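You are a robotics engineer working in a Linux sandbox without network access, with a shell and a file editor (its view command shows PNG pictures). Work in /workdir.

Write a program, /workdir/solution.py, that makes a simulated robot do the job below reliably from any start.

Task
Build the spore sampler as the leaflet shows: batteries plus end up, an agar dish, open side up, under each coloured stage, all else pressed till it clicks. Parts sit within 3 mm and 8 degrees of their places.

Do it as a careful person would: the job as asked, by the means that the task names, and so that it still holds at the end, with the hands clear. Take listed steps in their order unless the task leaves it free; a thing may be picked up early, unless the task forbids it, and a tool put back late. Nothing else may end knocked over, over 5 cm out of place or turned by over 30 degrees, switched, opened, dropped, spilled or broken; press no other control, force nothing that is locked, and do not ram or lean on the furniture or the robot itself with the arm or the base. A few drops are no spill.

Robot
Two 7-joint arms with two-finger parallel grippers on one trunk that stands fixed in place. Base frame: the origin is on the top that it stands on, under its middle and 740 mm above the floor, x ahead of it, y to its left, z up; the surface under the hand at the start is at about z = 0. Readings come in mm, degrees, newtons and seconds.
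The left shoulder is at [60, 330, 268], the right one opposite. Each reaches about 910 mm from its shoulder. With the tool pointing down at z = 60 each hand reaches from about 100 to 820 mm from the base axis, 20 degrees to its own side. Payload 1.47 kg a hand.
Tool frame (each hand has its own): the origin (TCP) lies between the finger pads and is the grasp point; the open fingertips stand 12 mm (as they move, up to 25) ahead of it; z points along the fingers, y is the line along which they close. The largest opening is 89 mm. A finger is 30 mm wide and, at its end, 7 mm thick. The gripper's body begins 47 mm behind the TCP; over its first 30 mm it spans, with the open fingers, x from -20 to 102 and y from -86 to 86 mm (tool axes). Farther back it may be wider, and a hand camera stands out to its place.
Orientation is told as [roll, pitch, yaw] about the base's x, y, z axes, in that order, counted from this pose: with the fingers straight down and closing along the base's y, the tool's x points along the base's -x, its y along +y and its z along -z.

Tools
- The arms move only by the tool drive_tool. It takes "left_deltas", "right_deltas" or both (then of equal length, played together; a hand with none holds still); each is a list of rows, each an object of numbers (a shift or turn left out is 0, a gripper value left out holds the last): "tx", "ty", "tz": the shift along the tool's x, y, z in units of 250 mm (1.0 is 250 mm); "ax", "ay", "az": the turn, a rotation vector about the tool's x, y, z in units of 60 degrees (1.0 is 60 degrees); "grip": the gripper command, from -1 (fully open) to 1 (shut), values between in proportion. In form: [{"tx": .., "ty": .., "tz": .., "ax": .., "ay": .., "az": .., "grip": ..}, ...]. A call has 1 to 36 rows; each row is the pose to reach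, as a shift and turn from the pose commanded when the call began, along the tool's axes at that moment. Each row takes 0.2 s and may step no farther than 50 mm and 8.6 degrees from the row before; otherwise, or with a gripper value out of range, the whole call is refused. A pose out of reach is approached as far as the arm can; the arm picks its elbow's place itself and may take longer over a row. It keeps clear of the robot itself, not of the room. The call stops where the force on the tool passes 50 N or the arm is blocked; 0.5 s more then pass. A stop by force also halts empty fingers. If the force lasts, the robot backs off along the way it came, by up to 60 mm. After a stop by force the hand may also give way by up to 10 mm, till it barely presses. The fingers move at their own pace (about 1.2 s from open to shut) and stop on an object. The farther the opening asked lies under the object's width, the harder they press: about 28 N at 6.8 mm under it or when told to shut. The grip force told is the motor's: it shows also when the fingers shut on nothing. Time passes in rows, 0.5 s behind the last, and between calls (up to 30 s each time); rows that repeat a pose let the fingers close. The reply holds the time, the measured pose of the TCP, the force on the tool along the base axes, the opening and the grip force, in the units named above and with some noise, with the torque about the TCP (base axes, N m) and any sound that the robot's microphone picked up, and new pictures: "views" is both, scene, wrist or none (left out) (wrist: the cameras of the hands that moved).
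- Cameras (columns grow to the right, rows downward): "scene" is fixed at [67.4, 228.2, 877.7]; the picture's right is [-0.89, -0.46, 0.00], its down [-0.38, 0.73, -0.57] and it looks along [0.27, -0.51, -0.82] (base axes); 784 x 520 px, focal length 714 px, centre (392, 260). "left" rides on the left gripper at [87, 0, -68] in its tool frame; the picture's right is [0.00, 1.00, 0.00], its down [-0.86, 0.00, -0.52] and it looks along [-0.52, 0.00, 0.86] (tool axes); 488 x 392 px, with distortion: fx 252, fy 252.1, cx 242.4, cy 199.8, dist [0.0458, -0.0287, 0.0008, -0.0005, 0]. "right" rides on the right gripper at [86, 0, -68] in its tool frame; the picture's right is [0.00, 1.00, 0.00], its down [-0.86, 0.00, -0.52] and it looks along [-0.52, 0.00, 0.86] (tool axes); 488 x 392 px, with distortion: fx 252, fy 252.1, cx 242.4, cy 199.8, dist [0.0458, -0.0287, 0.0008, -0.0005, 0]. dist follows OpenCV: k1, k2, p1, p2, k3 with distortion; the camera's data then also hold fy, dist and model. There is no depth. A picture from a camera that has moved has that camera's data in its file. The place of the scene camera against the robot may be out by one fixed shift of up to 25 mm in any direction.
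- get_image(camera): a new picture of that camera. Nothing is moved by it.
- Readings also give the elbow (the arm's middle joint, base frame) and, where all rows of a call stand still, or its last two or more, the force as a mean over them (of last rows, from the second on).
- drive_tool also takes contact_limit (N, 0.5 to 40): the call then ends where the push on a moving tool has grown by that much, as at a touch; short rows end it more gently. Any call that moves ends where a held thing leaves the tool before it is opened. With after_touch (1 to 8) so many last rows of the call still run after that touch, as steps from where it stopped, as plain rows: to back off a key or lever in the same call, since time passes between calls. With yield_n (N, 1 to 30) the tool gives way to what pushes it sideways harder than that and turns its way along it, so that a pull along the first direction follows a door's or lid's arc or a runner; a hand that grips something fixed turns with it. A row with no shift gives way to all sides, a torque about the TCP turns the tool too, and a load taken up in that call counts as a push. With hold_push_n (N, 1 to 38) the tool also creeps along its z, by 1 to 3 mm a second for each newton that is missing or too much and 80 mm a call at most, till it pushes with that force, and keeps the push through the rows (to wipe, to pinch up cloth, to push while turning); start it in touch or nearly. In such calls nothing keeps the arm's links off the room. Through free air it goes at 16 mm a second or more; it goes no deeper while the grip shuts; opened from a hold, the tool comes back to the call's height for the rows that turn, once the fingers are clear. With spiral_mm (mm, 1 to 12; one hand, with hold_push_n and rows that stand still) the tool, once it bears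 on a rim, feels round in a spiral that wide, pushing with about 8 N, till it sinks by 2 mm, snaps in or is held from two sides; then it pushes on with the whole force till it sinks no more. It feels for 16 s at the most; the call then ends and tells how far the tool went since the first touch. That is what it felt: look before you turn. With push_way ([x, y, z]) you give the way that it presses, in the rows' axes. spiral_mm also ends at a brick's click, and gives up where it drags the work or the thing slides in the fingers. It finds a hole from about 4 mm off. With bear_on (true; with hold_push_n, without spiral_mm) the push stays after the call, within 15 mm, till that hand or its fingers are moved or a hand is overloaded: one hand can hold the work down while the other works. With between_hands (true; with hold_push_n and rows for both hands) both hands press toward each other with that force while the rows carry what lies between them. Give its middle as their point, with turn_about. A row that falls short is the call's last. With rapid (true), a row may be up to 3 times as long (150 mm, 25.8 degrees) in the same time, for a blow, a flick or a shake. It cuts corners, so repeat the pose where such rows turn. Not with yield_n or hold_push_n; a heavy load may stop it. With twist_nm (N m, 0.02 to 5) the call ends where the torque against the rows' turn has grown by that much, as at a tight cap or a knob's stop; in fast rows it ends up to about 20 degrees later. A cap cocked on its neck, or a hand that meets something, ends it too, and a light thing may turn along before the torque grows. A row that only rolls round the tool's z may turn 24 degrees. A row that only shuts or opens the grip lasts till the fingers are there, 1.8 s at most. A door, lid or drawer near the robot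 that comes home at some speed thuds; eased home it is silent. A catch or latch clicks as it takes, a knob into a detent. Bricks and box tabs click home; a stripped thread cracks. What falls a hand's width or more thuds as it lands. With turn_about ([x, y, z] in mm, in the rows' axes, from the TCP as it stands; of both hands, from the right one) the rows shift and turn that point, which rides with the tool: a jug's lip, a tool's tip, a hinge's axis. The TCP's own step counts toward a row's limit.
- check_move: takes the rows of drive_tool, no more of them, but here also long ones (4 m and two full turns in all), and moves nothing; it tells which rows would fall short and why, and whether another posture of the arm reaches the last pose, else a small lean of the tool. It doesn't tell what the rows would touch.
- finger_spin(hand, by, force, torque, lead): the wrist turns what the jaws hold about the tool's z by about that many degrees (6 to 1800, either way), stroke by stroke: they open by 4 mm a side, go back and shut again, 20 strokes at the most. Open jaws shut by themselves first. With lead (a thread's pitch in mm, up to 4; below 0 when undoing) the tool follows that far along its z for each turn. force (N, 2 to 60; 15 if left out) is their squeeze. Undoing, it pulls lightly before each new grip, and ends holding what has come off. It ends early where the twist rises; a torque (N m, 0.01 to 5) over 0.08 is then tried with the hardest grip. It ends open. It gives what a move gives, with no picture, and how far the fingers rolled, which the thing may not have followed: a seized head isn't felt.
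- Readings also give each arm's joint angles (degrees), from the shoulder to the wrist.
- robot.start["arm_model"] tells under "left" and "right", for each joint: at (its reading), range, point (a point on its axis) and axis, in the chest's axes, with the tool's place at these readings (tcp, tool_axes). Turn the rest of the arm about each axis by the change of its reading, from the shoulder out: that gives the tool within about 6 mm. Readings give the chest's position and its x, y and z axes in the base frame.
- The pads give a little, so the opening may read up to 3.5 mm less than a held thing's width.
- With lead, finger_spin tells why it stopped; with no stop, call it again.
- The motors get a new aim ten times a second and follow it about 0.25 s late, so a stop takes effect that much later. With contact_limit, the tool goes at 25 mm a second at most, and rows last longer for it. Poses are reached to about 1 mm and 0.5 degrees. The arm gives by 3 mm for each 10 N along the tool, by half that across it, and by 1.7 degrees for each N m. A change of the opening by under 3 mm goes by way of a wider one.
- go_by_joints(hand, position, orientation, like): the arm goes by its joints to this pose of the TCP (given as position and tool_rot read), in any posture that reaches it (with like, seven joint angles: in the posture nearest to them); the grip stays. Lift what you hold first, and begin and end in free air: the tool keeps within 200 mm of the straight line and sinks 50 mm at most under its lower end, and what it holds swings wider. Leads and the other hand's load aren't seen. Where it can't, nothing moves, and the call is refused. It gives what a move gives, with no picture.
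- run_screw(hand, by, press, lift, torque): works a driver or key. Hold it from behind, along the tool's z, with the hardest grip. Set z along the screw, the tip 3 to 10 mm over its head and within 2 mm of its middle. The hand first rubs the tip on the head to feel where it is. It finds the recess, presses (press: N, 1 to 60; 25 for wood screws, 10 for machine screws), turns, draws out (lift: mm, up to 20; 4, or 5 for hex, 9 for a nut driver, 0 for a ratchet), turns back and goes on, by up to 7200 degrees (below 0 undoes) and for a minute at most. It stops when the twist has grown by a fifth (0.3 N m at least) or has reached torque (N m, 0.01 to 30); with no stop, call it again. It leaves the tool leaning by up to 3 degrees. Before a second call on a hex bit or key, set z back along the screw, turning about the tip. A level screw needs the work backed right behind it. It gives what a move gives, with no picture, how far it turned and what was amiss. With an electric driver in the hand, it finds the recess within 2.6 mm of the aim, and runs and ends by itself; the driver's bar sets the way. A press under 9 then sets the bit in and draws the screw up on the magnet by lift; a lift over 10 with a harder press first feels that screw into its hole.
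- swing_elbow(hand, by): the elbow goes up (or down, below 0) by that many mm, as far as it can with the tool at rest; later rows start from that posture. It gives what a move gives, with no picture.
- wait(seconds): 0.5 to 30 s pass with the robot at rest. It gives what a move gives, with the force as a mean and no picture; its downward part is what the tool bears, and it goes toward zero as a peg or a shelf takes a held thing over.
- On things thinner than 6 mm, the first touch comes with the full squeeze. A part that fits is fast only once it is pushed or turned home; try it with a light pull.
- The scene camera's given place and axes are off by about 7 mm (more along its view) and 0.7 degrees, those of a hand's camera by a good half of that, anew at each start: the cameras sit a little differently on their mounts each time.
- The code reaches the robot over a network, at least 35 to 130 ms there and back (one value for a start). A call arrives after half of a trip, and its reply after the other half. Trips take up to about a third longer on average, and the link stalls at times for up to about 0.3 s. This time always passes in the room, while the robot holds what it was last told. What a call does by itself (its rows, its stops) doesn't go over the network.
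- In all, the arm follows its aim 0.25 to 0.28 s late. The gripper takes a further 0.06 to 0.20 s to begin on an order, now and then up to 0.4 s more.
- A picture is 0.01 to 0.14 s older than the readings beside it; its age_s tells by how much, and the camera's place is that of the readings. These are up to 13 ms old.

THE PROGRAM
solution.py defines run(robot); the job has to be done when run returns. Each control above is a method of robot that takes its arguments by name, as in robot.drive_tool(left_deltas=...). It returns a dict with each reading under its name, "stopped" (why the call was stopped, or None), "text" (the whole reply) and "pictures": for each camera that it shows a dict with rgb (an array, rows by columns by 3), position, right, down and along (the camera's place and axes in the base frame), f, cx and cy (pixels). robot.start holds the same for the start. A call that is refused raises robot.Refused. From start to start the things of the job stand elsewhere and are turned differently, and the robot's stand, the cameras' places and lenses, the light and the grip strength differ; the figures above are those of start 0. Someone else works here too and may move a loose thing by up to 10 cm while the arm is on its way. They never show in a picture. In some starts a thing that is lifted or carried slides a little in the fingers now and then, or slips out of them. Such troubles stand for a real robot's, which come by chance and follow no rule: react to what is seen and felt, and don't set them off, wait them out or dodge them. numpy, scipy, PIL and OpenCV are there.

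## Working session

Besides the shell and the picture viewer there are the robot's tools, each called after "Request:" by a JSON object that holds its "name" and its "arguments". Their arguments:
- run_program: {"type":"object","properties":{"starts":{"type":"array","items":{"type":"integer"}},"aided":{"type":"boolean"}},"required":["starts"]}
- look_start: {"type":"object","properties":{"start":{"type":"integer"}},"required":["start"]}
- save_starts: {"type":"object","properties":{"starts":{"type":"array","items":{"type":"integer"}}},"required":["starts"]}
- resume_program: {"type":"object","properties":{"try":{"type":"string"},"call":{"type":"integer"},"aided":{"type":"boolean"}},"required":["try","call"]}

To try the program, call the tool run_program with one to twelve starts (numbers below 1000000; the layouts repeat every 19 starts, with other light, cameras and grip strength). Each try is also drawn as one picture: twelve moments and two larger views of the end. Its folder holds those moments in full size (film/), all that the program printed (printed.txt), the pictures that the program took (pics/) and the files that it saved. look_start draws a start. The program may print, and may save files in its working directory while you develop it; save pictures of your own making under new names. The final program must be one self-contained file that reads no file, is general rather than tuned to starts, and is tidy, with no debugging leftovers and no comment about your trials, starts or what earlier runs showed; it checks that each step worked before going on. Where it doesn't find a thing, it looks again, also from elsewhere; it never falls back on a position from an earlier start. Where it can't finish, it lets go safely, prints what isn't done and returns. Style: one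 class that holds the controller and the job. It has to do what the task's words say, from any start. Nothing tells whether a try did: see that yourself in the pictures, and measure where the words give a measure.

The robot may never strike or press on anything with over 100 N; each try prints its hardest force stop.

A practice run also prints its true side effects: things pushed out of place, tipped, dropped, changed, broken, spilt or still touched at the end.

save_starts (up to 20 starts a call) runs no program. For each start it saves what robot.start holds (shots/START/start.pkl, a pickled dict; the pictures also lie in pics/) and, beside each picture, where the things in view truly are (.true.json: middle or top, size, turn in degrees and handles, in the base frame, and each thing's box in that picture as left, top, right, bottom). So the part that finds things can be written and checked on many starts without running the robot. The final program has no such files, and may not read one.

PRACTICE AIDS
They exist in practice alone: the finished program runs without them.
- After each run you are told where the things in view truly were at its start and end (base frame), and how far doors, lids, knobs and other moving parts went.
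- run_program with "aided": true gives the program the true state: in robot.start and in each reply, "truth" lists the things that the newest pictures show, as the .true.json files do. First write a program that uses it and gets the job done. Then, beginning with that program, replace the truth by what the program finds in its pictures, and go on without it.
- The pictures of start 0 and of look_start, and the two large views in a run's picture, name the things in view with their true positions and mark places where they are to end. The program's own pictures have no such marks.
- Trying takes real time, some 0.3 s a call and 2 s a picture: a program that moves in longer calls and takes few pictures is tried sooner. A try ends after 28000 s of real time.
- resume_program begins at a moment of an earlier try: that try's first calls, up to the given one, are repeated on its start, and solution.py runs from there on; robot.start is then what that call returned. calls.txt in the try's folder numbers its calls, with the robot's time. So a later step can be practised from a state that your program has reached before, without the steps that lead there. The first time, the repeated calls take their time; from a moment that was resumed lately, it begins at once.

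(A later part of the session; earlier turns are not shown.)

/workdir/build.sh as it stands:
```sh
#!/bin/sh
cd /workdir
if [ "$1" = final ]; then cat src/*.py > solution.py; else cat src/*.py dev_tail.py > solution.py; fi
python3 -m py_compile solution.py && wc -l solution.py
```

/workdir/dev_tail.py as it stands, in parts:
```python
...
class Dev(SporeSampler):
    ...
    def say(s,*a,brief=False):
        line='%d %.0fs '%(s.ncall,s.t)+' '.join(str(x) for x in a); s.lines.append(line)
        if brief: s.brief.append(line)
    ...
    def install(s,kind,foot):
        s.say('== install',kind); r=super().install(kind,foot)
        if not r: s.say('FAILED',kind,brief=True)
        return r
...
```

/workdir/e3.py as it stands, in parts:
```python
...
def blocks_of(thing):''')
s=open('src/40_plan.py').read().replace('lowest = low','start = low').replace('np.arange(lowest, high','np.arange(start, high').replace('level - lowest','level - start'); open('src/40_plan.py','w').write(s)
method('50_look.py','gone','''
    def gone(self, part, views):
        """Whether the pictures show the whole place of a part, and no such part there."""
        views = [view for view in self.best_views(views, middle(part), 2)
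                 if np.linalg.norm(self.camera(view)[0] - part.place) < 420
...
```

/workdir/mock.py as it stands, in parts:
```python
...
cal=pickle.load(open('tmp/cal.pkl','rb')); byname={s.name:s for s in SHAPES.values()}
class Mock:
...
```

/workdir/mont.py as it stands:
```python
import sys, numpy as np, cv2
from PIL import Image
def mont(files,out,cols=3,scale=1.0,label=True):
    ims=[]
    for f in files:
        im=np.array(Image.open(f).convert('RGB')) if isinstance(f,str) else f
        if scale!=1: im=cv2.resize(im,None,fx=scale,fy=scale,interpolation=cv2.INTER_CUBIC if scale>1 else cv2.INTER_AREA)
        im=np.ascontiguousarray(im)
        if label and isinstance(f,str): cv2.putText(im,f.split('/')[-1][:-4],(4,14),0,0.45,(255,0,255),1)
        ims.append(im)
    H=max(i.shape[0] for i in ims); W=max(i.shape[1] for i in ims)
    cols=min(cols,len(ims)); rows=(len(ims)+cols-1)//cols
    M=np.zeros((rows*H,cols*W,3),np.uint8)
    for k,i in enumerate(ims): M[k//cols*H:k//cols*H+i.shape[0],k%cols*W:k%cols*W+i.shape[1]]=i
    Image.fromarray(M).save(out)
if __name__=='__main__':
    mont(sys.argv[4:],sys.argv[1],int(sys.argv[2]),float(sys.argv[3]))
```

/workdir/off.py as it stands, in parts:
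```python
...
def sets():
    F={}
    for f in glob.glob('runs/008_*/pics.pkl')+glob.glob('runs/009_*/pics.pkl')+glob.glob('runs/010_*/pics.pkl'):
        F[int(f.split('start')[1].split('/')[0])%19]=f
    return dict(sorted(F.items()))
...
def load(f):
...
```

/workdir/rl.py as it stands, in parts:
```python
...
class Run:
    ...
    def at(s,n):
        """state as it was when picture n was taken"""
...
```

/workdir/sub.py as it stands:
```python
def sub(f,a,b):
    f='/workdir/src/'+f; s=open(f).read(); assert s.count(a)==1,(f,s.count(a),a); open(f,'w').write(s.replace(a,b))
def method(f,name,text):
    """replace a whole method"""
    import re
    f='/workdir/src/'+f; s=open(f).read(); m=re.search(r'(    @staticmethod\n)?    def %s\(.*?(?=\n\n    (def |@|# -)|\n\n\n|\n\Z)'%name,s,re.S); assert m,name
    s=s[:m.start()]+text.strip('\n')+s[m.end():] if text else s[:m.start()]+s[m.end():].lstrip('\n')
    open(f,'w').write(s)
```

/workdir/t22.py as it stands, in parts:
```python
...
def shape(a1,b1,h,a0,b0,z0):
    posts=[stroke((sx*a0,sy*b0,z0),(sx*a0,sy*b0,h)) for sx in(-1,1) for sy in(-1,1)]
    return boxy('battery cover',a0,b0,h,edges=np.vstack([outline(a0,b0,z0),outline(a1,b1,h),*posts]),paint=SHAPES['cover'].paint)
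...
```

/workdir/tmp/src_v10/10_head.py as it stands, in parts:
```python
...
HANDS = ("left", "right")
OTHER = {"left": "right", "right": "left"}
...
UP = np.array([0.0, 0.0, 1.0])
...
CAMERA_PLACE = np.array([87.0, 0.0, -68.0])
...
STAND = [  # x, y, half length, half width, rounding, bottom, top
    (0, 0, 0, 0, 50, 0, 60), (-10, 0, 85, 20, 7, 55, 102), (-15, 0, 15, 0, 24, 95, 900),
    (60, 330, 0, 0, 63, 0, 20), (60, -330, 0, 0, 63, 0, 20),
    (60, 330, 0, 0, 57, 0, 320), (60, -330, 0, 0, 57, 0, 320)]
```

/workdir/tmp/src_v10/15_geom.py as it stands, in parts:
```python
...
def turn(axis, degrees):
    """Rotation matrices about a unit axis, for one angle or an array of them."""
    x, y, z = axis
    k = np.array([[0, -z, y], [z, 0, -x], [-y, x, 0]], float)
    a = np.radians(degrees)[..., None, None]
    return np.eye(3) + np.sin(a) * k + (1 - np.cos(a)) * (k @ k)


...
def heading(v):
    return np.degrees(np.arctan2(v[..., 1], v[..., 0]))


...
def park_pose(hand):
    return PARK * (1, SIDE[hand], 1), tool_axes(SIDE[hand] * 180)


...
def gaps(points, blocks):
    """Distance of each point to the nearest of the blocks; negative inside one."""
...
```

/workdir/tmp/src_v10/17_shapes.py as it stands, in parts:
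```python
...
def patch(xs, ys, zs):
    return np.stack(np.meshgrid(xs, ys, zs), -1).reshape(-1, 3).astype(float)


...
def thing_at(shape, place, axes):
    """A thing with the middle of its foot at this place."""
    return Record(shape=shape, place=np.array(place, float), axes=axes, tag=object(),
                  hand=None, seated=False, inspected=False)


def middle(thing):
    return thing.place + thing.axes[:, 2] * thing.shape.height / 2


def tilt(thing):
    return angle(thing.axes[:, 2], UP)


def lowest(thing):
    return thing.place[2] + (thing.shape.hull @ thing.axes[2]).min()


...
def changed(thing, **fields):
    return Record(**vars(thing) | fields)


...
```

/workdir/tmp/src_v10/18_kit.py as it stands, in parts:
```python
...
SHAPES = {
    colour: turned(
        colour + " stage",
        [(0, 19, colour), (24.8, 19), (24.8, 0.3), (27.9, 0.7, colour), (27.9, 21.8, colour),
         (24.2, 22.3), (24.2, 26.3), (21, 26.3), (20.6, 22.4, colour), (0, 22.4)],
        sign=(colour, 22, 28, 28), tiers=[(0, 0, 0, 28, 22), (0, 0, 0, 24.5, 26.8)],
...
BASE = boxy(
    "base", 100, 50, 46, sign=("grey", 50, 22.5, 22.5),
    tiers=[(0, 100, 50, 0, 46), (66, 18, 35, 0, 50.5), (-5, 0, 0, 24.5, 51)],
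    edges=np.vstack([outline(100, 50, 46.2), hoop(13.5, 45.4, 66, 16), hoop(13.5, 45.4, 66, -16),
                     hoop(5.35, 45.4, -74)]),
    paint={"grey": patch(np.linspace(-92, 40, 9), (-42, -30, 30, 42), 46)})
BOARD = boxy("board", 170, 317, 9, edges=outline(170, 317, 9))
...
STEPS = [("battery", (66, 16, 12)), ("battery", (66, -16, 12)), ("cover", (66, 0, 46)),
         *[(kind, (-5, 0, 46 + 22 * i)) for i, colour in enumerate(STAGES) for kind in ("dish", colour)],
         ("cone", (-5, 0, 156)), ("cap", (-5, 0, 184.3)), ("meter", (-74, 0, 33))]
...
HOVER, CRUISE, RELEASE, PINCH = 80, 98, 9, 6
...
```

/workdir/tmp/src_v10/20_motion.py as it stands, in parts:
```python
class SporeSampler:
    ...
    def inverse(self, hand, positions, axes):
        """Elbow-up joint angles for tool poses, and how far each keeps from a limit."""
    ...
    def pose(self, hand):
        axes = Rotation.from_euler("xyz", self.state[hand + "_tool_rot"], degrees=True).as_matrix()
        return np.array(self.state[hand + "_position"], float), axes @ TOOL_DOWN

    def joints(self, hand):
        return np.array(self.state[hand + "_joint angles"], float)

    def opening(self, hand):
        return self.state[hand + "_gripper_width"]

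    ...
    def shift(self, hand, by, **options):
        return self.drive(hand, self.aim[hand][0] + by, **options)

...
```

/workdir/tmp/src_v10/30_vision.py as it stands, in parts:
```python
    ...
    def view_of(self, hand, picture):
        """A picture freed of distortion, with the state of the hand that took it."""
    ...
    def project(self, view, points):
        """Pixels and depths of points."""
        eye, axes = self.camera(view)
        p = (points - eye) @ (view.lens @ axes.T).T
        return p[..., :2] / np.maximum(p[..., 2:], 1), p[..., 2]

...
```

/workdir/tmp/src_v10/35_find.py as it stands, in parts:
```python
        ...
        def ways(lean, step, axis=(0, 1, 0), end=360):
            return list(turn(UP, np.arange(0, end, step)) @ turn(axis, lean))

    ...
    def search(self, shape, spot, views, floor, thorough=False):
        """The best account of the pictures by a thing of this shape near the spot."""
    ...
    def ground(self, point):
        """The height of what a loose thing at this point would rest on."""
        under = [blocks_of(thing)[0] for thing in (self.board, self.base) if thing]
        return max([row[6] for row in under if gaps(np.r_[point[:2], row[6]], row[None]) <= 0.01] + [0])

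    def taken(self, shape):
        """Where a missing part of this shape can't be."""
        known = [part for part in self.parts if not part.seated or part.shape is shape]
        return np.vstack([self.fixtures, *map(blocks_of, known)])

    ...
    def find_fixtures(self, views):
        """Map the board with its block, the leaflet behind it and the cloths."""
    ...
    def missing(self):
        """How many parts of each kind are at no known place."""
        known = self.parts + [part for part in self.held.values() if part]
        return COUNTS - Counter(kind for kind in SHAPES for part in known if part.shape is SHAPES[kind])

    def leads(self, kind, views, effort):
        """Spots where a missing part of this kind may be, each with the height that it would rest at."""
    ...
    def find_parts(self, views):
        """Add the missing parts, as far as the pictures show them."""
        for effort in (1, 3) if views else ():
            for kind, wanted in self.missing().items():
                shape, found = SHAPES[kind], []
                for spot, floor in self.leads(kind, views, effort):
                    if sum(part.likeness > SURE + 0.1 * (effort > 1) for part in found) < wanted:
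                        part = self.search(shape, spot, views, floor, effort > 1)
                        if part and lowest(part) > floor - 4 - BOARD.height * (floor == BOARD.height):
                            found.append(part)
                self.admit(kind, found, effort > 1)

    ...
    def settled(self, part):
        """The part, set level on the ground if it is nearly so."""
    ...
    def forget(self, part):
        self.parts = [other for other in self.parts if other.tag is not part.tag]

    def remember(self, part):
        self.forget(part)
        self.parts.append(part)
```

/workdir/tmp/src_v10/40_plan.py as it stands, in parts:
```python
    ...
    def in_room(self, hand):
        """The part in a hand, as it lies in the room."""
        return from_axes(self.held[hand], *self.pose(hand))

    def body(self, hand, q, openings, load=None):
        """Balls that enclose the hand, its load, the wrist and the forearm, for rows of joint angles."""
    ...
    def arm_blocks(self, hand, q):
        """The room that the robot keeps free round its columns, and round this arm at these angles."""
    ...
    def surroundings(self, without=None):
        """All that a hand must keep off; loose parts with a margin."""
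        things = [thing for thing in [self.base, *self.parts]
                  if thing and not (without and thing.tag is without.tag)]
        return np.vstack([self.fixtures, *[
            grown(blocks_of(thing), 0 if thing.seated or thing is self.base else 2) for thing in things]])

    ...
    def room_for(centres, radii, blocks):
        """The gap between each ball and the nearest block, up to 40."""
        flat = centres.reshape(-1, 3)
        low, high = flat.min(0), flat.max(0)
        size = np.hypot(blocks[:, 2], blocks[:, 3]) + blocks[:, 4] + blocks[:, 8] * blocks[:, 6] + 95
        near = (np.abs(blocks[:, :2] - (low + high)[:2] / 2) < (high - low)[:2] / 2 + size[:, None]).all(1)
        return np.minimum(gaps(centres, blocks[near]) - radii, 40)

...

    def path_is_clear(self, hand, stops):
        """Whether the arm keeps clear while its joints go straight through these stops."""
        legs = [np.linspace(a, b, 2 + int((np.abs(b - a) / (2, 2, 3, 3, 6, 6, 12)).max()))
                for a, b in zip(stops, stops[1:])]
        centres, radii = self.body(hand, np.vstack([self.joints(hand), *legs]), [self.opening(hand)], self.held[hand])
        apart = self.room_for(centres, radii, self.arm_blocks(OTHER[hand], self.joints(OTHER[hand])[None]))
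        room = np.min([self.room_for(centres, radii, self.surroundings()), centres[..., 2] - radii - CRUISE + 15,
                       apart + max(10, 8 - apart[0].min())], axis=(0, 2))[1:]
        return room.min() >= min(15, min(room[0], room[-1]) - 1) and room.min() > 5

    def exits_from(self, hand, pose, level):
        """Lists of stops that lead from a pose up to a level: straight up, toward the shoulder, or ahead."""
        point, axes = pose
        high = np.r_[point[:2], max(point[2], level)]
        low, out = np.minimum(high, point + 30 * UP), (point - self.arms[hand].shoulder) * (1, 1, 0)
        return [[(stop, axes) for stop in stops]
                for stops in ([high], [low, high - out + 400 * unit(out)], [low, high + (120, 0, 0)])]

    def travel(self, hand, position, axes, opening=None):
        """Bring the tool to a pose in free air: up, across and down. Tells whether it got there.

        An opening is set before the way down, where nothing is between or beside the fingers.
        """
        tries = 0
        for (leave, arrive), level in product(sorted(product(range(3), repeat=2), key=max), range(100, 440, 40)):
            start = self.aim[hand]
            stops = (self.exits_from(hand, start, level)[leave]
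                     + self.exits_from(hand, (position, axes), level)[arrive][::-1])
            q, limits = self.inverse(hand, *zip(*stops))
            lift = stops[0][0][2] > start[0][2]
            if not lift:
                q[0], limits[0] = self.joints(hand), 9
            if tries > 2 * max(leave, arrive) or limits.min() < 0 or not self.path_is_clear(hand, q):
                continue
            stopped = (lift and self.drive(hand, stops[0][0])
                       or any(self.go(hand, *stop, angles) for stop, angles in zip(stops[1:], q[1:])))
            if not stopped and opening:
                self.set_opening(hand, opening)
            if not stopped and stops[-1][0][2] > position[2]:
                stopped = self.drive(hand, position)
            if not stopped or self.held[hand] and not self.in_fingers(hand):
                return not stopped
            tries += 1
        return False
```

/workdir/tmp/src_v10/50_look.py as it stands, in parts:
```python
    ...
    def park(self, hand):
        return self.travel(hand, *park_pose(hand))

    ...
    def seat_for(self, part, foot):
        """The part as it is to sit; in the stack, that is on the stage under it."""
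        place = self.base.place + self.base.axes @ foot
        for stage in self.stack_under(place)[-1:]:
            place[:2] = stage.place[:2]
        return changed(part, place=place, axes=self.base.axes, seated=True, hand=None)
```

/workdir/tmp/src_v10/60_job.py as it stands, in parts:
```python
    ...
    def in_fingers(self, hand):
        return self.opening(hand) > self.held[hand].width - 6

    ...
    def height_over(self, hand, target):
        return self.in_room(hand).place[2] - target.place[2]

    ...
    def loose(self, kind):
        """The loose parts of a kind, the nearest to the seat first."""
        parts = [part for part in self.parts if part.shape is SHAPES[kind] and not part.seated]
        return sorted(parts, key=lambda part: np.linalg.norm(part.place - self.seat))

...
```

View /workdir/tmp/m.png

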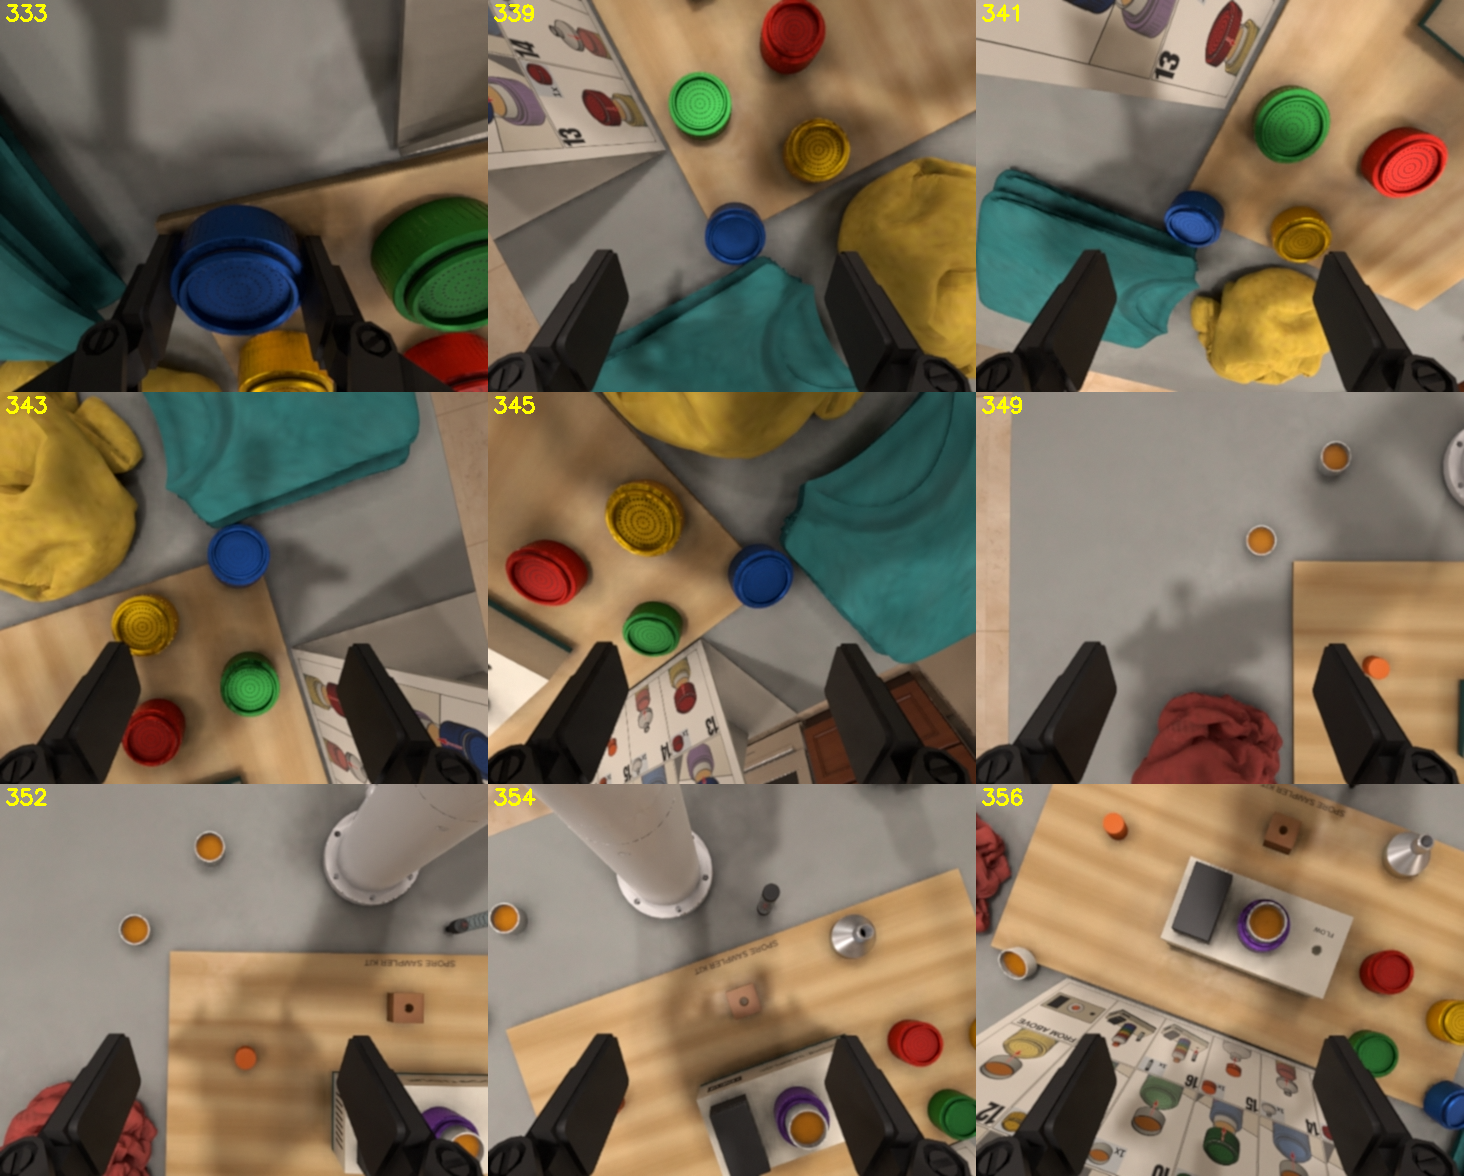

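```bash
cd /workdir && cat off.py | head -40; cat > t95.py <<'E'
from rl import *
import json,glob,sys
def picview(S,run,n,opening=88.8):
    f=glob.glob('/workdir/runs/%s/pics/%03d_*.json'%(run,n)); f=[x for x in f if 'true' not in x][0]; p=json.load(open(f)); hand='left' if 'left' in f else 'right'
    p['rgb']=cv2.imread(f[:-5]+'.png')[...,::-1].copy()
    v=S.view_of(hand,p)
    C=np.array([[0,1,0],[-0.855,0,-0.518],[-0.518,0,0.855]]).T
    R=v.axes@C.T; v.tool=(v.place-R@CAMERA_PLACE,R); v.opening=opening; v.held=None; return v
if __name__=='__main__':
    r=Run('044_start126'); S,_=r.at(50)
    print([p.shape.name for p in S.parts if not p.seated]); print(S.fixtures[-2:],S.board.place)
    S.held=dict.fromkeys(HANDS)
    S.parts=[p for p in S.parts if 'blue' not in p.shape.name]; S.seat=S.base.place+(0,5,68)
    print(S.missing())
    V=[picview(S,'043_start126',n) for n in (339,341,343,345)]
    for e in 1,3:
        for spot,floor in S.leads('blue',V,e):
            p=S.search(SHAPES['blue'],spot,V,floor,e>1)
            print(e,spot,floor,p and (middle(p).round(0),round(tilt(p)),round(p.likeness,2),round(p.match,2),round(lowest(p),1),gaps(middle(p),S.taken(p.shape))))
    for v in V:
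        px=S.project(v,np.array([510,34,30.]))[0].astype(int); print(cv2.cvtColor(v.rgb[px[1]-3:px[1]+3,px[0]-3:px[0]+3].mean((0,1)).astype(np.uint8)[None,None],cv2.COLOR_RGB2HSV_FULL)*(360/256,1/255,1/255))
E
python3 t95.py
```

```text
"""offline harness"""
import pickle,glob,sys,time,numpy as np,cv2
from mont import mont
np.set_printoptions(precision=2,suppress=True,linewidth=170)
exec(compile(''.join(open(f).read() for f in sorted(glob.glob('/workdir/src/*.py'))),'sol','exec'))
class FakeRobot:
    Refused=RuntimeError
    def __init__(s,start): s.start=start
def sets():
    F={}
    for f in glob.glob('runs/008_*/pics.pkl')+glob.glob('runs/009_*/pics.pkl')+glob.glob('runs/010_*/pics.pkl'):
        F[int(f.split('start')[1].split('/')[0])%19]=f
    return dict(sorted(F.items()))
def mk(S,p):
    S.state=p['read']; v=S.view_of(p['cam'],p); v.tag=p['tag']; v.truth=p['truth']; return v
def load(f):
    D=pickle.load(open(f,'rb'))
    if isinstance(D,list):
        n=int(f.split('start')[1].split('/')[0])%19
        D=dict(pics=D,start=pickle.load(open('shots/%d/start.pkl'%n,'rb')))
    S=SporeSampler(FakeRobot(D['start'])); V=[mk(S,p) for p in D['pics']]
    T=[]
    for tr in [D['start'].get('truth')]+[p['truth'] for p in D['pics']]:
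        for t in tr or []:
            if not any(t['name']==u['name'] and np.hypot(*np.subtract(t['centre'],u['centre'])[:2])<8 for u in T): T.append(t)
    return S,V,T
def draw(S,v,things,c=None,w=70,sc=3,free=False):
    im=v.rgb.copy()
    if free: im=(im*(0.5+0.5*S.layer(v,'free')[...,None])).astype(np.uint8)
    if c is None and w: c=S.project(v,middle(things[0]))[0]
    if w:
        o=np.rint(c-w).astype(int); im=cv2.warpAffine(im,np.array([[1,0,-o[0]],[0,1,-o[1]]],float),(2*w,2*w))
    else: o=np.zeros(2)
    im=cv2.resize(im,None,fx=sc,fy=sc,interpolation=cv2.INTER_CUBIC)
    for t in things:
        for a in (S.edges_seen(v,t,S.screens(t))[1]-o+0.5)*sc-0.5:
            if abs(a).max()<5000: cv2.circle(im,(int(round(a[0])),int(round(a[1]))),1 if sc>1.5 else 0,(255,0,255),-1)
    return im
['agar dish', 'agar dish', 'agar dish', 'agar dish', 'blue stage', 'green stage', 'yellow stage', 'red stage', 'inlet cone', 'dust cap', 'flow meter']
[[ 617.72 -281.     90.    210.      2.      0.    268.     -0.      0.59]
 [ 259.86 -290.57   19.     19.      0.      0.     26.      0.      0.  ]] [ 357.86 -280.58   -0.  ]
Counter({'purple': 1, 'blue': 1})
1 [510.  33.] 9.00029437339487 (array([509.,  33.,  20.]), 6, np.float64(0.5), np.float64(0.47), np.float64(4.4), np.float32(78.90207))
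1 [537. 198.] 0 (array([535., 211.,  21.]), 161, np.float64(0.02), np.float64(0.08), np.float64(0.7), np.float32(218.64445))
1 [ 394.12 -273.56   76.35] 76.35231087853454 None
3 [510.  33.] 9.00029437339487 (array([509.,  33.,  20.]), 6, np.float64(0.5), np.float64(0.47), np.float64(4.4), np.float32(78.90207))
3 [537. 198.] 0 (array([528., 211.,  28.]), 89, np.float64(0.05), np.float64(0.16), np.float64(0.1), np.float32(215.14618))
3 [519.  84.] 0 (array([512.,  83.,  21.]), 10, np.float64(0.03), np.float64(0.1), np.float64(3.9), np.float32(105.240875))
3 [732. -48.] 0 (array([725., -38.,  26.]), 140, np.float64(0.06), np.float64(0.46), np.float64(0.4), np.float32(31.441761))
3 [507.  33.] 9.00029437339487 (array([509.,  33.,  20.]), 6, np.float64(0.5), np.float64(0.47), np.float64(4.4), np.float32(78.90207))
3 [ 528. -210.] 0 (array([ 543., -212.,   30.]), 65, np.float64(0.04), np.float64(0.39), np.float64(-0.7), np.float32(0.08698273))
3 [339.  78.] 0 (array([328.,  68.,  31.]), 65, np.float64(0.01), np.float64(0.16), np.float64(0.6), np.float32(78.092186))
3 [540.  45.] 0 (array([526.,  38.,  20.]), 20, np.float64(0.07), np.float64(0.12), np.float64(-1.7), np.float32(96.491356))
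3 [ 394.12 -273.56   76.35] 76.35231087853454 None
[[[217.97   0.8    0.38]]]
[[[219.38   0.68   0.64]]]
[[[217.97   0.8    0.46]]]
[[[217.97   0.81   0.37]]]
```

```bash
cd /workdir && cat > t96.py <<'E'
from rl import *
r=Run('044_start119'); S,v=r.at(105); h='left'
p,R=v.tool; p=p+80*UP
S.state['left_position']=p; S.state['left_joint angles']=S.inverse(h,p,R)[0][0]; S.aim[h]=(p,R)
S.state['right_joint angles']=S.inverse('right',*park_pose('right'))[0][0]
print(S.joints(h), R.round(2))
tgt=S.seat_for(S.in_room(h),(-5,0,46+66)); w=S.ways(h,S.held[h],tgt,(39,48),-1.5)[0]
position,axes=w.position+80*UP,w.axes
for (leave, arrive), level in product([(0,0),(1,0),(2,0)], range(100, 440, 80)):
    stops = (S.exits_from(h, S.aim[h], level)[leave] + S.exits_from(h, (position, axes), level)[arrive][::-1])
    q, limits = S.inverse(h, *zip(*stops))
    legs = [np.linspace(a, b, 2 + int((np.abs(b - a) / (2, 2, 3, 3, 6, 6, 12)).max())) for a, b in zip(q, q[1:])]
    centres, radii = S.body(h, np.vstack([S.joints(h), *legs]), [S.opening(h)], S.held[h])
    apart = S.room_for(centres, radii, S.arm_blocks('right', S.joints('right')[None]))
    a=S.room_for(centres, radii, S.surroundings()).min(1); b=(centres[..., 2] - radii - CRUISE + 15).min(1); c=apart.min(1)
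    print(leave,level,limits.round(0),'sur',a[1].round(),a[1:].min().round(),'z',b[1].round(),b[1:].min().round(),'apart',c[0].round(),c[1].round(),c.min().round(),c.argmin(),len(c),'ball',apart.min(0).argmin(),len(radii))
E
python3 t96.py
```

```text
[ 78.66  25.4    0.   104.2    5.79  42.21 105.12] [[ 0.86  0.51 -0.04]
 [ 0.5  -0.85 -0.15]
 [-0.11  0.11 -0.99]]
0 100 [38. 55.] sur 24.0 24.0 z -2.0 -2.0 apart 7.0 7.0 7.0 0 19 ball 64 128
0 180 [47. 55.] sur 24.0 24.0 z 59.0 59.0 apart 7.0 -4.0 -4.0 1 19 ball 127 128
0 260 [59. 59.] sur 36.0 36.0 z 139.0 139.0 apart 7.0 -14.0 -14.0 1 19 ball 127 128
0 340 [55. 67.] sur 40.0 40.0 z 219.0 219.0 apart 7.0 -23.0 -23.0 1 19 ball 127 128
0 420 [33. 53.] sur 40.0 40.0 z 299.0 299.0 apart 7.0 -30.0 -30.0 1 19 ball 64 128
1 100 [38. 28. 55.] sur 24.0 24.0 z -2.0 -2.0 apart 7.0 7.0 7.0 1 37 ball 64 128
1 180 [42. 37. 55.] sur 24.0 24.0 z 28.0 28.0 apart 7.0 -3.0 -3.0 1 40 ball 127 128
1 260 [42. 46. 59.] sur 24.0 24.0 z 28.0 28.0 apart 7.0 -3.0 -3.0 1 42 ball 127 128
1 340 [42. 58. 67.] sur 24.0 24.0 z 28.0 28.0 apart 7.0 -3.0 -3.0 1 43 ball 127 128
1 420 [42. 67. 53.] sur 24.0 24.0 z 28.0 28.0 apart 7.0 -3.0 -3.0 1 42 ball 127 128
2 100 [38. 43. 55.] sur 24.0 24.0 z -2.0 -2.0 apart 7.0 7.0 7.0 0 21 ball 64 128
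2 180 [42. 51. 55.] sur 24.0 24.0 z 28.0 28.0 apart 7.0 -3.0 -3.0 1 20 ball 127 128
2 260 [42. 56. 59.] sur 24.0 24.0 z 28.0 28.0 apart 7.0 -3.0 -3.0 1 22 ball 127 128
2 340 [42. 41. 67.] sur 24.0 24.0 z 28.0 28.0 apart 7.0 -3.0 -12.0 4 27 ball 65 128
2 420 [42. -1. 53.] sur 24.0 23.0 z 28.0 28.0 apart 7.0 -3.0 -30.0 8 48 ball 64 128
```

```bash
cd /workdir && cat > x10.py <<'E'
class Exp(Dev):
    def build(s):
        s.held['left']=None
        print(s.pose('left')[0], s.joints('left'), s.joints('right'))
        c,r=s.body('left',s.joints('left')[None],[s.opening('left')]); a=s.room_for(c,r,s.arm_blocks('right',s.joints('right')[None])); print(a.min(),a.argmin())
        print(s.park('left')); print('\n'.join(l[:330] for l in s.lines[:4]))
        print(s.shift('left',np.array([30,30,0.])), s.pose('left')[0]); print(s.park('left'))
E
python3 mkres.py 044_start119 105 x10.py
```

```text
call 485
```

Request:
{"name": "resume_program", "arguments": {"try": "043_start119", "call": 460, "aided": true}}

```text
start 119: the program ran to its end; ended at 655 s after 4 calls; force stops 0; side effects: none; picture: runs/045_start119/film.png
truly, at the start (base frame, mm): sampler base middle [394.0, -87.0, 35.0], turned -166.0 degrees; agar dish middle [328.0, 25.0, 17.0], turned -32.0 degrees; agar dish middle [374.0, -238.0, 17.0], turned -36.0 degrees; agar dish middle [385.0, -307.0, 17.0], turned 129.0 degrees; agar dish middle [302.0, -363.0, 12.0], turned -171.0 degrees; agar dish middle [173.0, -257.0, 12.0], turned 146.0 degrees; sampler battery middle [313.0, -251.0, 34.0], turned 178.0 degrees; sampler battery middle [571.0, -301.0, 13.0], turned -99.0 degrees; purple jet stage middle [417.0, 81.0, 23.0], turned 40.0 degrees; blue jet stage middle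 [505.0, 246.0, 23.0], turned 85.0 degrees; green jet stage middle [483.0, 165.0, 23.0], turned -90.0 degrees; yellow jet stage middle [383.0, 174.0, 23.0], turned -33.0 degrees; red jet stage middle [178.0, 55.0, 20.0], turned -159.0 degrees; inlet cone middle [218.0, 156.0, 29.0], turned -109.0 degrees; dust cap middle [215.0, -186.0, 17.0], turned 45.0 degrees; flow meter middle [307.0, 96.0, 47.0], turned -144.0 degrees
truly, at the end (base frame, mm): sampler base middle [394.0, -87.0, 35.0], turned -166.0 degrees; agar dish middle [398.0, -85.0, 63.0], turned -49.0 degrees; agar dish middle [398.0, -86.0, 85.0], turned -22.0 degrees; agar dish middle [302.0, -363.0, 12.0], turned -171.0 degrees; agar dish middle [173.0, -256.0, 12.0], turned 145.0 degrees; sampler battery middle [326.0, -87.0, 46.0], turned -112.0 degrees; purple jet stage middle [399.0, -86.0, 69.0], turned 54.0 degrees; blue jet stage middle [399.0, -86.0, 91.0], turned 40.0 degrees; green jet stage middle [399.0, -86.0, 113.0], turned -107.0 degrees; yellow jet stage middle [383.0, 174.0, 23.0], turned -33.0 degrees; red jet stage middle [178.0, 55.0, 20.0], turned -160.0 degrees; inlet cone middle [218.0, 156.0, 29.0], turned -109.0 degrees; dust cap middle [215.0, -186.0, 17.0], turned 45.0 degrees; flow meter middle [307.0, 96.0, 47.0], turned -143.0 degrees; battery cover middle [330.0, -103.0, 66.0], turned -166.0 degrees
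[ 166.7 -256.4  106.8] [ 77.8  26.9   1.6 103.7   1.6  42.3 108.5] [ -94.5   -6.2   -7.9   98.8   -0.9   87.5 -102.2]
-5.329555511474609 70
False
0 0s travel False left [166.7, -256.4, 106.8] -> [-40.0, 760.0, 380.0] cpu 0.8
None [ 196.  -226.   108.3]
True
```

```bash
cd /workdir && cat mock.py; echo ------; cat t92.py; nproc
```

```text
"""kinematic mock: no vision, tests planning/travel/job logic"""
from off import *
exec(compile(open('dev_tail.py').read(),'tail','exec'))
cal=pickle.load(open('tmp/cal.pkl','rb')); byname={s.name:s for s in SHAPES.values()}
class Mock:
    Refused=RuntimeError
    def __init__(s,start): s.start=start; s.st={k:v for k,v in start.items() if k not in('pictures','truth')}; s.st['t']=0
    def setpose(s,h,p,R,q=None):
        s.st[h+'_position']=list(p); s.st[h+'_tool_rot']=Rotation.from_matrix(R@TOOL_DOWN).as_euler('xyz',degrees=True).tolist()
        if q is None:
            q,l=s.S.inverse(h,p,R); q=q[0]
            if l[0]<0: print('   !! drive beyond reach',h,p,l)
        s.st[h+'_joint angles']=list(q)
    def drive_tool(s,contact_limit=None,**k):
        (key,rows),=k.items(); h=key.split('_')[0]; p,R=s.S.pose(h); r=rows[-1]; heard=None; stopped=None
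        p=p+R@np.array([r['tx'],r['ty'],r['tz']])*250; R=R@spin(np.array([r['ax'],r['ay'],r['az']])*60)
        s.setpose(h,p,R); s.st['t']+=0.5+0.2*len(rows)
        if 'grip' in r: s.st[h+'_gripper_width']=(1-r['grip'])*44.4 if r['grip']<1 else s.S.w
        return dict(s.st,stopped=stopped,heard=heard)
    def go_by_joints(s,hand,position,orientation,like):
        s.st['t']+=1+np.abs(np.array(like)-s.S.joints(hand)).max()/30
        s.setpose(hand,position,Rotation.from_euler('xyz',orientation,degrees=True).as_matrix()@TOOL_DOWN,like); return dict(s.st,stopped=None,heard='snap' if s.S.trace and len(s.S.trace)>6 and s.S.unclicked else None)
    def wait(s,seconds): return dict(s.st,stopped=None)
class M(Dev):
    limit=3000
    def snap(s,h): s.meta.append(0); return Record(n=len(s.meta),hand=h)
    def sight(s,t,v,sl): return changed(t,likeness=1,match=1)
    def sight_held(s,h,v): pass
    def sight_grip(s,h): pass
    def gone(s,p,v): return False
    def shown(s,p,v): return 99
    def in_view(s,p,v,k): return True
    def sits(s,h,p): return True
    def grip(s,h,p,w): s.w=w; return super().grip(h,p,w)
    def lose(s,p): s.look_round(s.active,middle(p),240,4); p.inspected=True
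    def take_stock(s,v): return []
    def survey(s):
        base,parts,fx,s.base,s.parts,s.fixtures=s.base,s.parts,s.fixtures,None,[],s.fixtures[:6]
        for hand in HANDS: s.drive(hand,np.r_[s.pose(hand)[0][:2],360])
        n=[len(s.scan(h)) for h in HANDS]; s.base,s.fixtures=base,fx
        n+=[len(s.look_round(h,base.place+46*UP,200,6)) for h in HANDS[::-1]]; s.parts=parts
        [setattr(p,"inspected",tilt(p)<1) for p in parts]; s.say("views",n,brief=True); return True
for L,f in sets().items():
    if sys.argv[1:] and str(L) not in sys.argv[1:]: continue
    S0,V,T=load(f); t=[t for t in T if 'base' in t['name']][0]; S0.mount=cal[L]
    S0.base=thing_at(BASE,np.r_[t['centre'][:2],t['foot_top_z'][0]],turn(UP,t['yaw'])); S0.find_fixtures(V)
    R=Mock(S0.robot.start); S=R.S=M(R)
    S.base,S.board,S.fixtures,S.cloths=S0.base,S0.board,S0.fixtures,S0.cloths
    for n,p,a in pickle.load(open('tmp/parts%d.pkl'%L,'rb')): S.parts.append(S.settled(thing_at(byname[n],p,a)))
    t0=time.time(); print('L',L,end=' '); S.build(); print('\n'.join(S.brief)); print('t %.0f calls %d pics %d cpu %.0f'%(S.t,S.ncall,len(S.meta),time.time()-t0),flush=True)
    open('tmp/mock%d.txt'%L,'w').write('\n'.join(S.lines))
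------
"""how often a moved part has no plan"""
import sys
args=sys.argv[1:]; sys.argv=sys.argv[:1]+['none']
exec(open('mock.py').read())
tot=[0,0]; bad=[]
for L,f in sets().items():
    if args and str(L) not in args: continue
    S0,V,T=load(f); t=[t for t in T if 'base' in t['name']][0]; S0.mount=cal[L]
    S0.base=thing_at(BASE,np.r_[t['centre'][:2],t['foot_top_z'][0]],turn(UP,t['yaw'])); S0.find_fixtures(V)
    rng=np.random.default_rng(L)
    R=Mock(S0.robot.start); S=R.S=M(R); S.base,S.board,S.fixtures,S.cloths=S0.base,S0.board,S0.fixtures,S0.cloths; S.active='right'
    for n,p,a in pickle.load(open('tmp/parts%d.pkl'%L,'rb')): S.parts.append(S.settled(thing_at(byname[n],p,a)))
    for kind,foot in STEPS:
        S.seat=S.base.place+S.base.axes@foot
        if not S.loose(kind): continue
        part=S.loose(kind)[0]; S.forget(part)
        for k in range(4):
            for _ in range(50):
                p=part.place+turn(UP,rng.uniform(0,360))@(rng.uniform(50,100),0,0); p[2]=S.ground(p)
                q=changed(part,place=p,axes=turn(UP,heading(part.axes[:,0])),inspected=True)
                hull=q.place+q.shape.hull@q.axes.T
                if p[2]<20 and gaps(hull,S.surroundings()[len(STAND):]).min()>8 and gaps(hull,S.surroundings()).min()>-6: break
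            else: continue
            S.parts.append(q); tot[0]+=1
            if not S.plan_for(q,foot):
                tot[1]+=1; print(L,kind,p,'col %.0f'%min(np.linalg.norm((p-a.shoulder)[:2]) for a in S.arms.values()),'gap %.0f'%gaps(hull,S.surroundings(q)[len(STAND):]).min(),flush=True)
            S.forget(q)
        S.parts.append(S.seat_for(part,foot))
print(tot)
2
```

```bash
cd /workdir && cat > tmp/ed.py <<'E'
import sys; sys.path.insert(0,'/workdir')
from sub import *
sub('src/35_find.py','''                        if part and lowest(part) > floor - 4 - BOARD.height * (floor == BOARD.height):
''','''                        if part and lowest(part) > (floor if floor > 2 * BOARD.height else 0) - 4:
''')
method('src/40_plan.py','path_is_clear','''    def clearance(self, hand, q):
        """For rows of joint angles: the arm's gaps to the things about, to its lowest level, to the other arm."""
        centres, radii = self.body(hand, q, [self.opening(hand)], self.held[hand])
        other_arm = self.arm_blocks(OTHER[hand], self.joints(OTHER[hand])[None])
        return np.min([self.room_for(centres, radii, self.surroundings()), centres[..., 2] - radii - CRUISE + 15,
                       self.room_for(centres, radii, other_arm)], axis=2)

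    def path_is_clear(self, hand, stops):
        """Whether the arm keeps clear while its joints go straight through these stops."""
        legs = [np.linspace(a, b, 2 + int((np.abs(b - a) / (2, 2, 3, 3, 6, 6, 12)).max()))
                for a, b in zip(stops, stops[1:])]
        things, floor, other_arm = self.clearance(hand, np.vstack([self.joints(hand), *legs]))
        room = np.min([things, floor, other_arm + max(10, 8 - other_arm[0])], axis=0)[1:]
        return room.min() >= min(15, min(room[0], room[-1]) - 1) and room.min() > 5
''')
sub('src/40_plan.py','''    def travel(self, hand, position, axes, opening=None):
        """Bring the tool to a pose in free air: up, across and down. Tells whether it got there.
''','''    def fly(self, hand, position, axes, opening):
        """Bring the tool to a pose in free air: up, across and down. Tells whether it got there.
''')
open('src/40_plan.py','a').write('''
    def back_out(self, hand):
        """Shift a cramped arm's tool a little, the way that gains most room. Tells whether it did."""
        position, axes = self.aim[hand]
        shifts = patch((0, -30, 30), (0, -30, 30), (0, 30))
        stops = position + np.vstack([shifts / 2, shifts])
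        q, limits = self.inverse(hand, stops, [axes] * len(stops))
        lack = np.maximum(25 - np.vstack([self.clearance(hand, q), 3 * limits]), 0)
        best = (lack ** 2).reshape(-1, len(shifts)).sum(0).argmin()
        return shifts[best].any() and not self.shift(hand, shifts[best], pace=5, contact_limit=5)

    def travel(self, hand, position, axes, opening=None):
        """Fly to a pose, if need be from where there is more room. Tells whether the tool got there."""
        for _ in range(4):
            if self.fly(hand, position, axes, opening):
                return True
            if self.held[hand] and not self.in_fingers(hand) or not self.back_out(hand):
                break
        return False
''')
E
python3 tmp/ed.py && ./build.sh && cat > t97.py <<'E'
"""moved parts: does the whole pick and put go through in the mock"""
import sys
args=sys.argv[1:]; sys.argv=sys.argv[:1]+['none']
exec(open('mock.py').read())
tot=[0,0,0]
class N(M):
    limit=1e9; backs=0
    def back_out(s,h): r=super().back_out(h); s.backs+=bool(r); s.say('back out',r); return r
    def lower(s,h,t): s.shift(h,-s.height_over(h,t)*UP); return True
    lower_on_stack=lower
    def press_home(s,h,p,l): return True
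    def seek(s,p): raise KeyError('seek')
for L,f in sets().items():
    if args and str(L) not in args: continue
    S0,V,T=load(f); t=[t for t in T if 'base' in t['name']][0]; S0.mount=cal[L]
    S0.base=thing_at(BASE,np.r_[t['centre'][:2],t['foot_top_z'][0]],turn(UP,t['yaw'])); S0.find_fixtures(V)
    for rep in range(3):
        rng=np.random.default_rng(L+100*rep)
        R=Mock(S0.robot.start); S=R.S=N(R); S.base,S.board,S.fixtures,S.cloths=S0.base,S0.board,S0.fixtures,S0.cloths
        for n,p,a in pickle.load(open('tmp/parts%d.pkl'%L,'rb')): S.parts.append(changed(S.settled(thing_at(byname[n],p,a)),inspected=True))
        for kind,foot in STEPS:
            S.seat=S.base.place+S.base.axes@foot
            if not S.loose(kind): continue
            part=S.loose(kind)[0]; S.forget(part); C=[]
            for _ in range(12):
                p=part.place+turn(UP,rng.uniform(0,360))@(rng.uniform(30,100),0,0); p[2]=S.ground(p)
                q=changed(part,place=p,axes=turn(UP,heading(part.axes[:,0])),inspected=True)
                hull=q.place+q.shape.hull@q.axes.T
                if p[2]<20 and gaps(hull,S.surroundings()[len(STAND):]).min()>8 and gaps(hull,S.surroundings()).min()>0: C.append((gaps(hull,S.fixtures[:-1]).min(),q))
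            q=min(C[:4],key=lambda c:c[0])[1] if C else part
            others=S.loose(kind); S.parts.append(q); S.loose=lambda k: [p for p in S.parts if p.tag is q.tag and not p.seated]
            tot[0]+=1; n=len(S.lines); S.backs=0
            try: ok=S.install(kind,foot)
            except KeyError: ok=False
            del S.loose; S.unclicked=0
            tot[2]+=S.backs>0
            if not ok:
                tot[1]+=1; print(L,rep,kind,q.place,'col %.0f'%min(np.linalg.norm((q.place-a.shoulder)[:2]) for a in S.arms.values()),[l[:70] for l in S.lines[n+1:n+3]],flush=True)
                S.held=dict.fromkeys(HANDS); S.remember(S.seat_for(q,foot))
print(tot)
E
(OMP_NUM_THREADS=1 OPENBLAS_NUM_THREADS=1 python3 t97.py 0 1 2 3 4 5 6 7 8 > tmp/a.txt 2>&1 & OMP_NUM_THREADS=1 OPENBLAS_NUM_THREADS=1 python3 t97.py 9 10 11 12 13 14 15 16 17 18 > tmp/b.txt 2>&1; wait); cut -c1-220 tmp/a.txt tmp/b.txt | tail -50
```

```text
python3.13: can't open file '/workdir/t97.py': [Errno 2] No such file or directory
python3.13: can't open file '/workdir/t97.py': [Errno 2] No such file or directoryTraceback (most recent call last):
  File "/workdir/tmp/ed.py", line 3, in <module>
    sub('src/35_find.py','''                        if part and lowest(part) > floor - 4 - BOARD.height * (floor == BOARD.height):
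    ~~~^^^^^^^^^^^^^^^^^^^^^^^^^^^^^^^^^^^^^^^^^^^^^^^^^^^^^^^^^^^^^^^^^^^^^^^^^^^^^^^^^^^^^^^^^^^^^^^^^^^^^^^^^^^^^^^^^^^^^^^^^^^
    ''','''                        if part and lowest(part) > (floor if floor > 2 * BOARD.height else 0) - 4:
    ^^^^^^^^^^^^^^^^^^^^^^^^^^^^^^^^^^^^^^^^^^^^^^^^^^^^^^^^^^^^^^^^^^^^^^^^^^^^^^^^^^^^^^^^^^^^^^^^^^^^^^^^^
    ''')
    ^^^^
  File "/workdir/sub.py", line 2, in sub
    f='/workdir/src/'+f; s=open(f).read(); assert s.count(a)==1,(f,s.count(a),a); open(f,'w').write(s.replace(a,b))
                           ~~~~^^^
FileNotFoundError: [Errno 2] No such file or directory: '/workdir/src/src/35_find.py'
```

```bash
cd /workdir && sed -i "s#sub('src/#sub('#; s#method('src/#method('#" tmp/ed.py && python3 tmp/ed.py && ./build.sh; cat > t97.py <<'E'
"""moved parts: does the whole pick and put go through in the mock"""
import sys
args=sys.argv[1:]; sys.argv=sys.argv[:1]+['none']
exec(open('mock.py').read())
tot=[0,0,0]
class N(M):
    limit=1e9; backs=0
    def back_out(s,h): r=super().back_out(h); s.backs+=bool(r); s.say('back out',r); return r
    def lower(s,h,t): s.shift(h,-s.height_over(h,t)*UP); return True
    lower_on_stack=lower
    def press_home(s,h,p,l): return True
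    def seek(s,p): raise KeyError('seek')
    lose=seek
for L,f in sets().items():
    if args and str(L) not in args: continue
    S0,V,T=load(f); t=[t for t in T if 'base' in t['name']][0]; S0.mount=cal[L]
    S0.base=thing_at(BASE,np.r_[t['centre'][:2],t['foot_top_z'][0]],turn(UP,t['yaw'])); S0.find_fixtures(V)
    for rep in range(3):
        rng=np.random.default_rng(L+100*rep)
        R=Mock(S0.robot.start); S=R.S=N(R); S.base,S.board,S.fixtures,S.cloths=S0.base,S0.board,S0.fixtures,S0.cloths
        for n,p,a in pickle.load(open('tmp/parts%d.pkl'%L,'rb')): S.parts.append(changed(S.settled(thing_at(byname[n],p,a)),inspected=True))
        for kind,foot in STEPS:
            S.seat=S.base.place+S.base.axes@foot
            if not S.loose(kind): continue
            part=S.loose(kind)[0]; S.forget(part); C=[]
            for _ in range(12):
                p=part.place+turn(UP,rng.uniform(0,360))@(rng.uniform(30,100),0,0); p[2]=S.ground(p)
                q=changed(part,place=p,axes=turn(UP,heading(part.axes[:,0])),inspected=True)
                hull=q.place+q.shape.hull@q.axes.T
                if p[2]<20 and gaps(hull,S.surroundings()[len(STAND):]).min()>8 and gaps(hull,S.surroundings()).min()>0: C.append((gaps(hull,S.fixtures[:-1]).min(),q))
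            q=min(C[:4],key=lambda c:c[0])[1] if C else part
            others=S.loose(kind); S.parts.append(q); S.loose=lambda k: [p for p in S.parts if p.tag is q.tag and not p.seated]
            tot[0]+=1; n=len(S.lines); S.backs=0
            try: ok=S.install(kind,foot)
            except KeyError: ok=False
            del S.loose; S.unclicked=0
            tot[2]+=S.backs>0
            if not ok:
                tot[1]+=1; print(L,rep,kind,q.place,'col %.0f'%min(np.linalg.norm((q.place-a.shoulder)[:2]) for a in S.arms.values()),'no plan' if 'None' in S.lines[n+1] else [l[:90] for l in S.lines[n+1:] if 'travel' in l or 'back' in l][:3],flush=True)
                S.held=dict.fromkeys(HANDS); S.remember(S.seat_for(q,foot))
print(tot)
E
export OMP_NUM_THREADS=1 OPENBLAS_NUM_THREADS=1; (python3 t97.py 0 1 2 3 4 5 6 7 8 > tmp/a.txt 2>&1 & python3 t97.py 9 10 11 12 13 14 15 16 17 18 > tmp/b.txt 2>&1; wait); cut -c1-260 tmp/a.txt tmp/b.txt | tail -50
```

```text
1857 solution.py
0 0 cover [ 147.9 -359.9    0. ] col 93 no plan
0 1 cover [ 155.7 -354.5    0. ] col 99 no plan
2 0 dish [ 142.8 -338.3    0. ] col 83 no plan
2 1 dish [  42.6 -248.5    0. ] col 83 ['167 227s back out False', '167 227s travel False right [392.4, -74.6, 209.7] -> [39.8, -237.9, 110.7] cpu 0.4']
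3 2 cover [ 162.5 -198.6    0. ] col 167 no plan
4 0 blue [537.9 268.5   0. ] col 482 no plan
5 1 dish [ 132.2 -281.     0. ] col 87 no plan
5 2 cover [148.6  -4.    0. ] col 338 no plan
6 2 dish [ 188.1 -302.8    0. ] col 131 no plan
7 1 purple [186.5 353.8   0. ] col 129 no plan
7 2 purple [165.8 349.    0. ] col 108 no plan
8 0 dish [ 143.8 -311.7    0. ] col 86 no plan
8 0 dish [ 148.  -303.9    0. ] col 92 no plan
[432, 13, 2]
10 0 dish [ 134.1 -374.2    0. ] col 86 no plan
10 0 cap [ 151.4 -315.4    0. ] col 93 no plan
11 0 dish [ 149.5 -330.4    0. ] col 90 no plan
11 2 dish [ 151.4 -319.3    0. ] col 92 no plan
13 0 dish [ 111.4 -265.     0. ] col 83 no plan
14 2 cover [ 174.4 -308.5    0. ] col 117 no plan
14 2 blue [531.1 176.2   0. ] col 496 no plan
16 2 red [168.3 294.4   0. ] col 114 no plan
17 1 cover [ 141.7 -392.3    0. ] col 103 no plan
18 1 green [540.5 167.7   0. ] col 507 no plan
[480, 10, 1]
```

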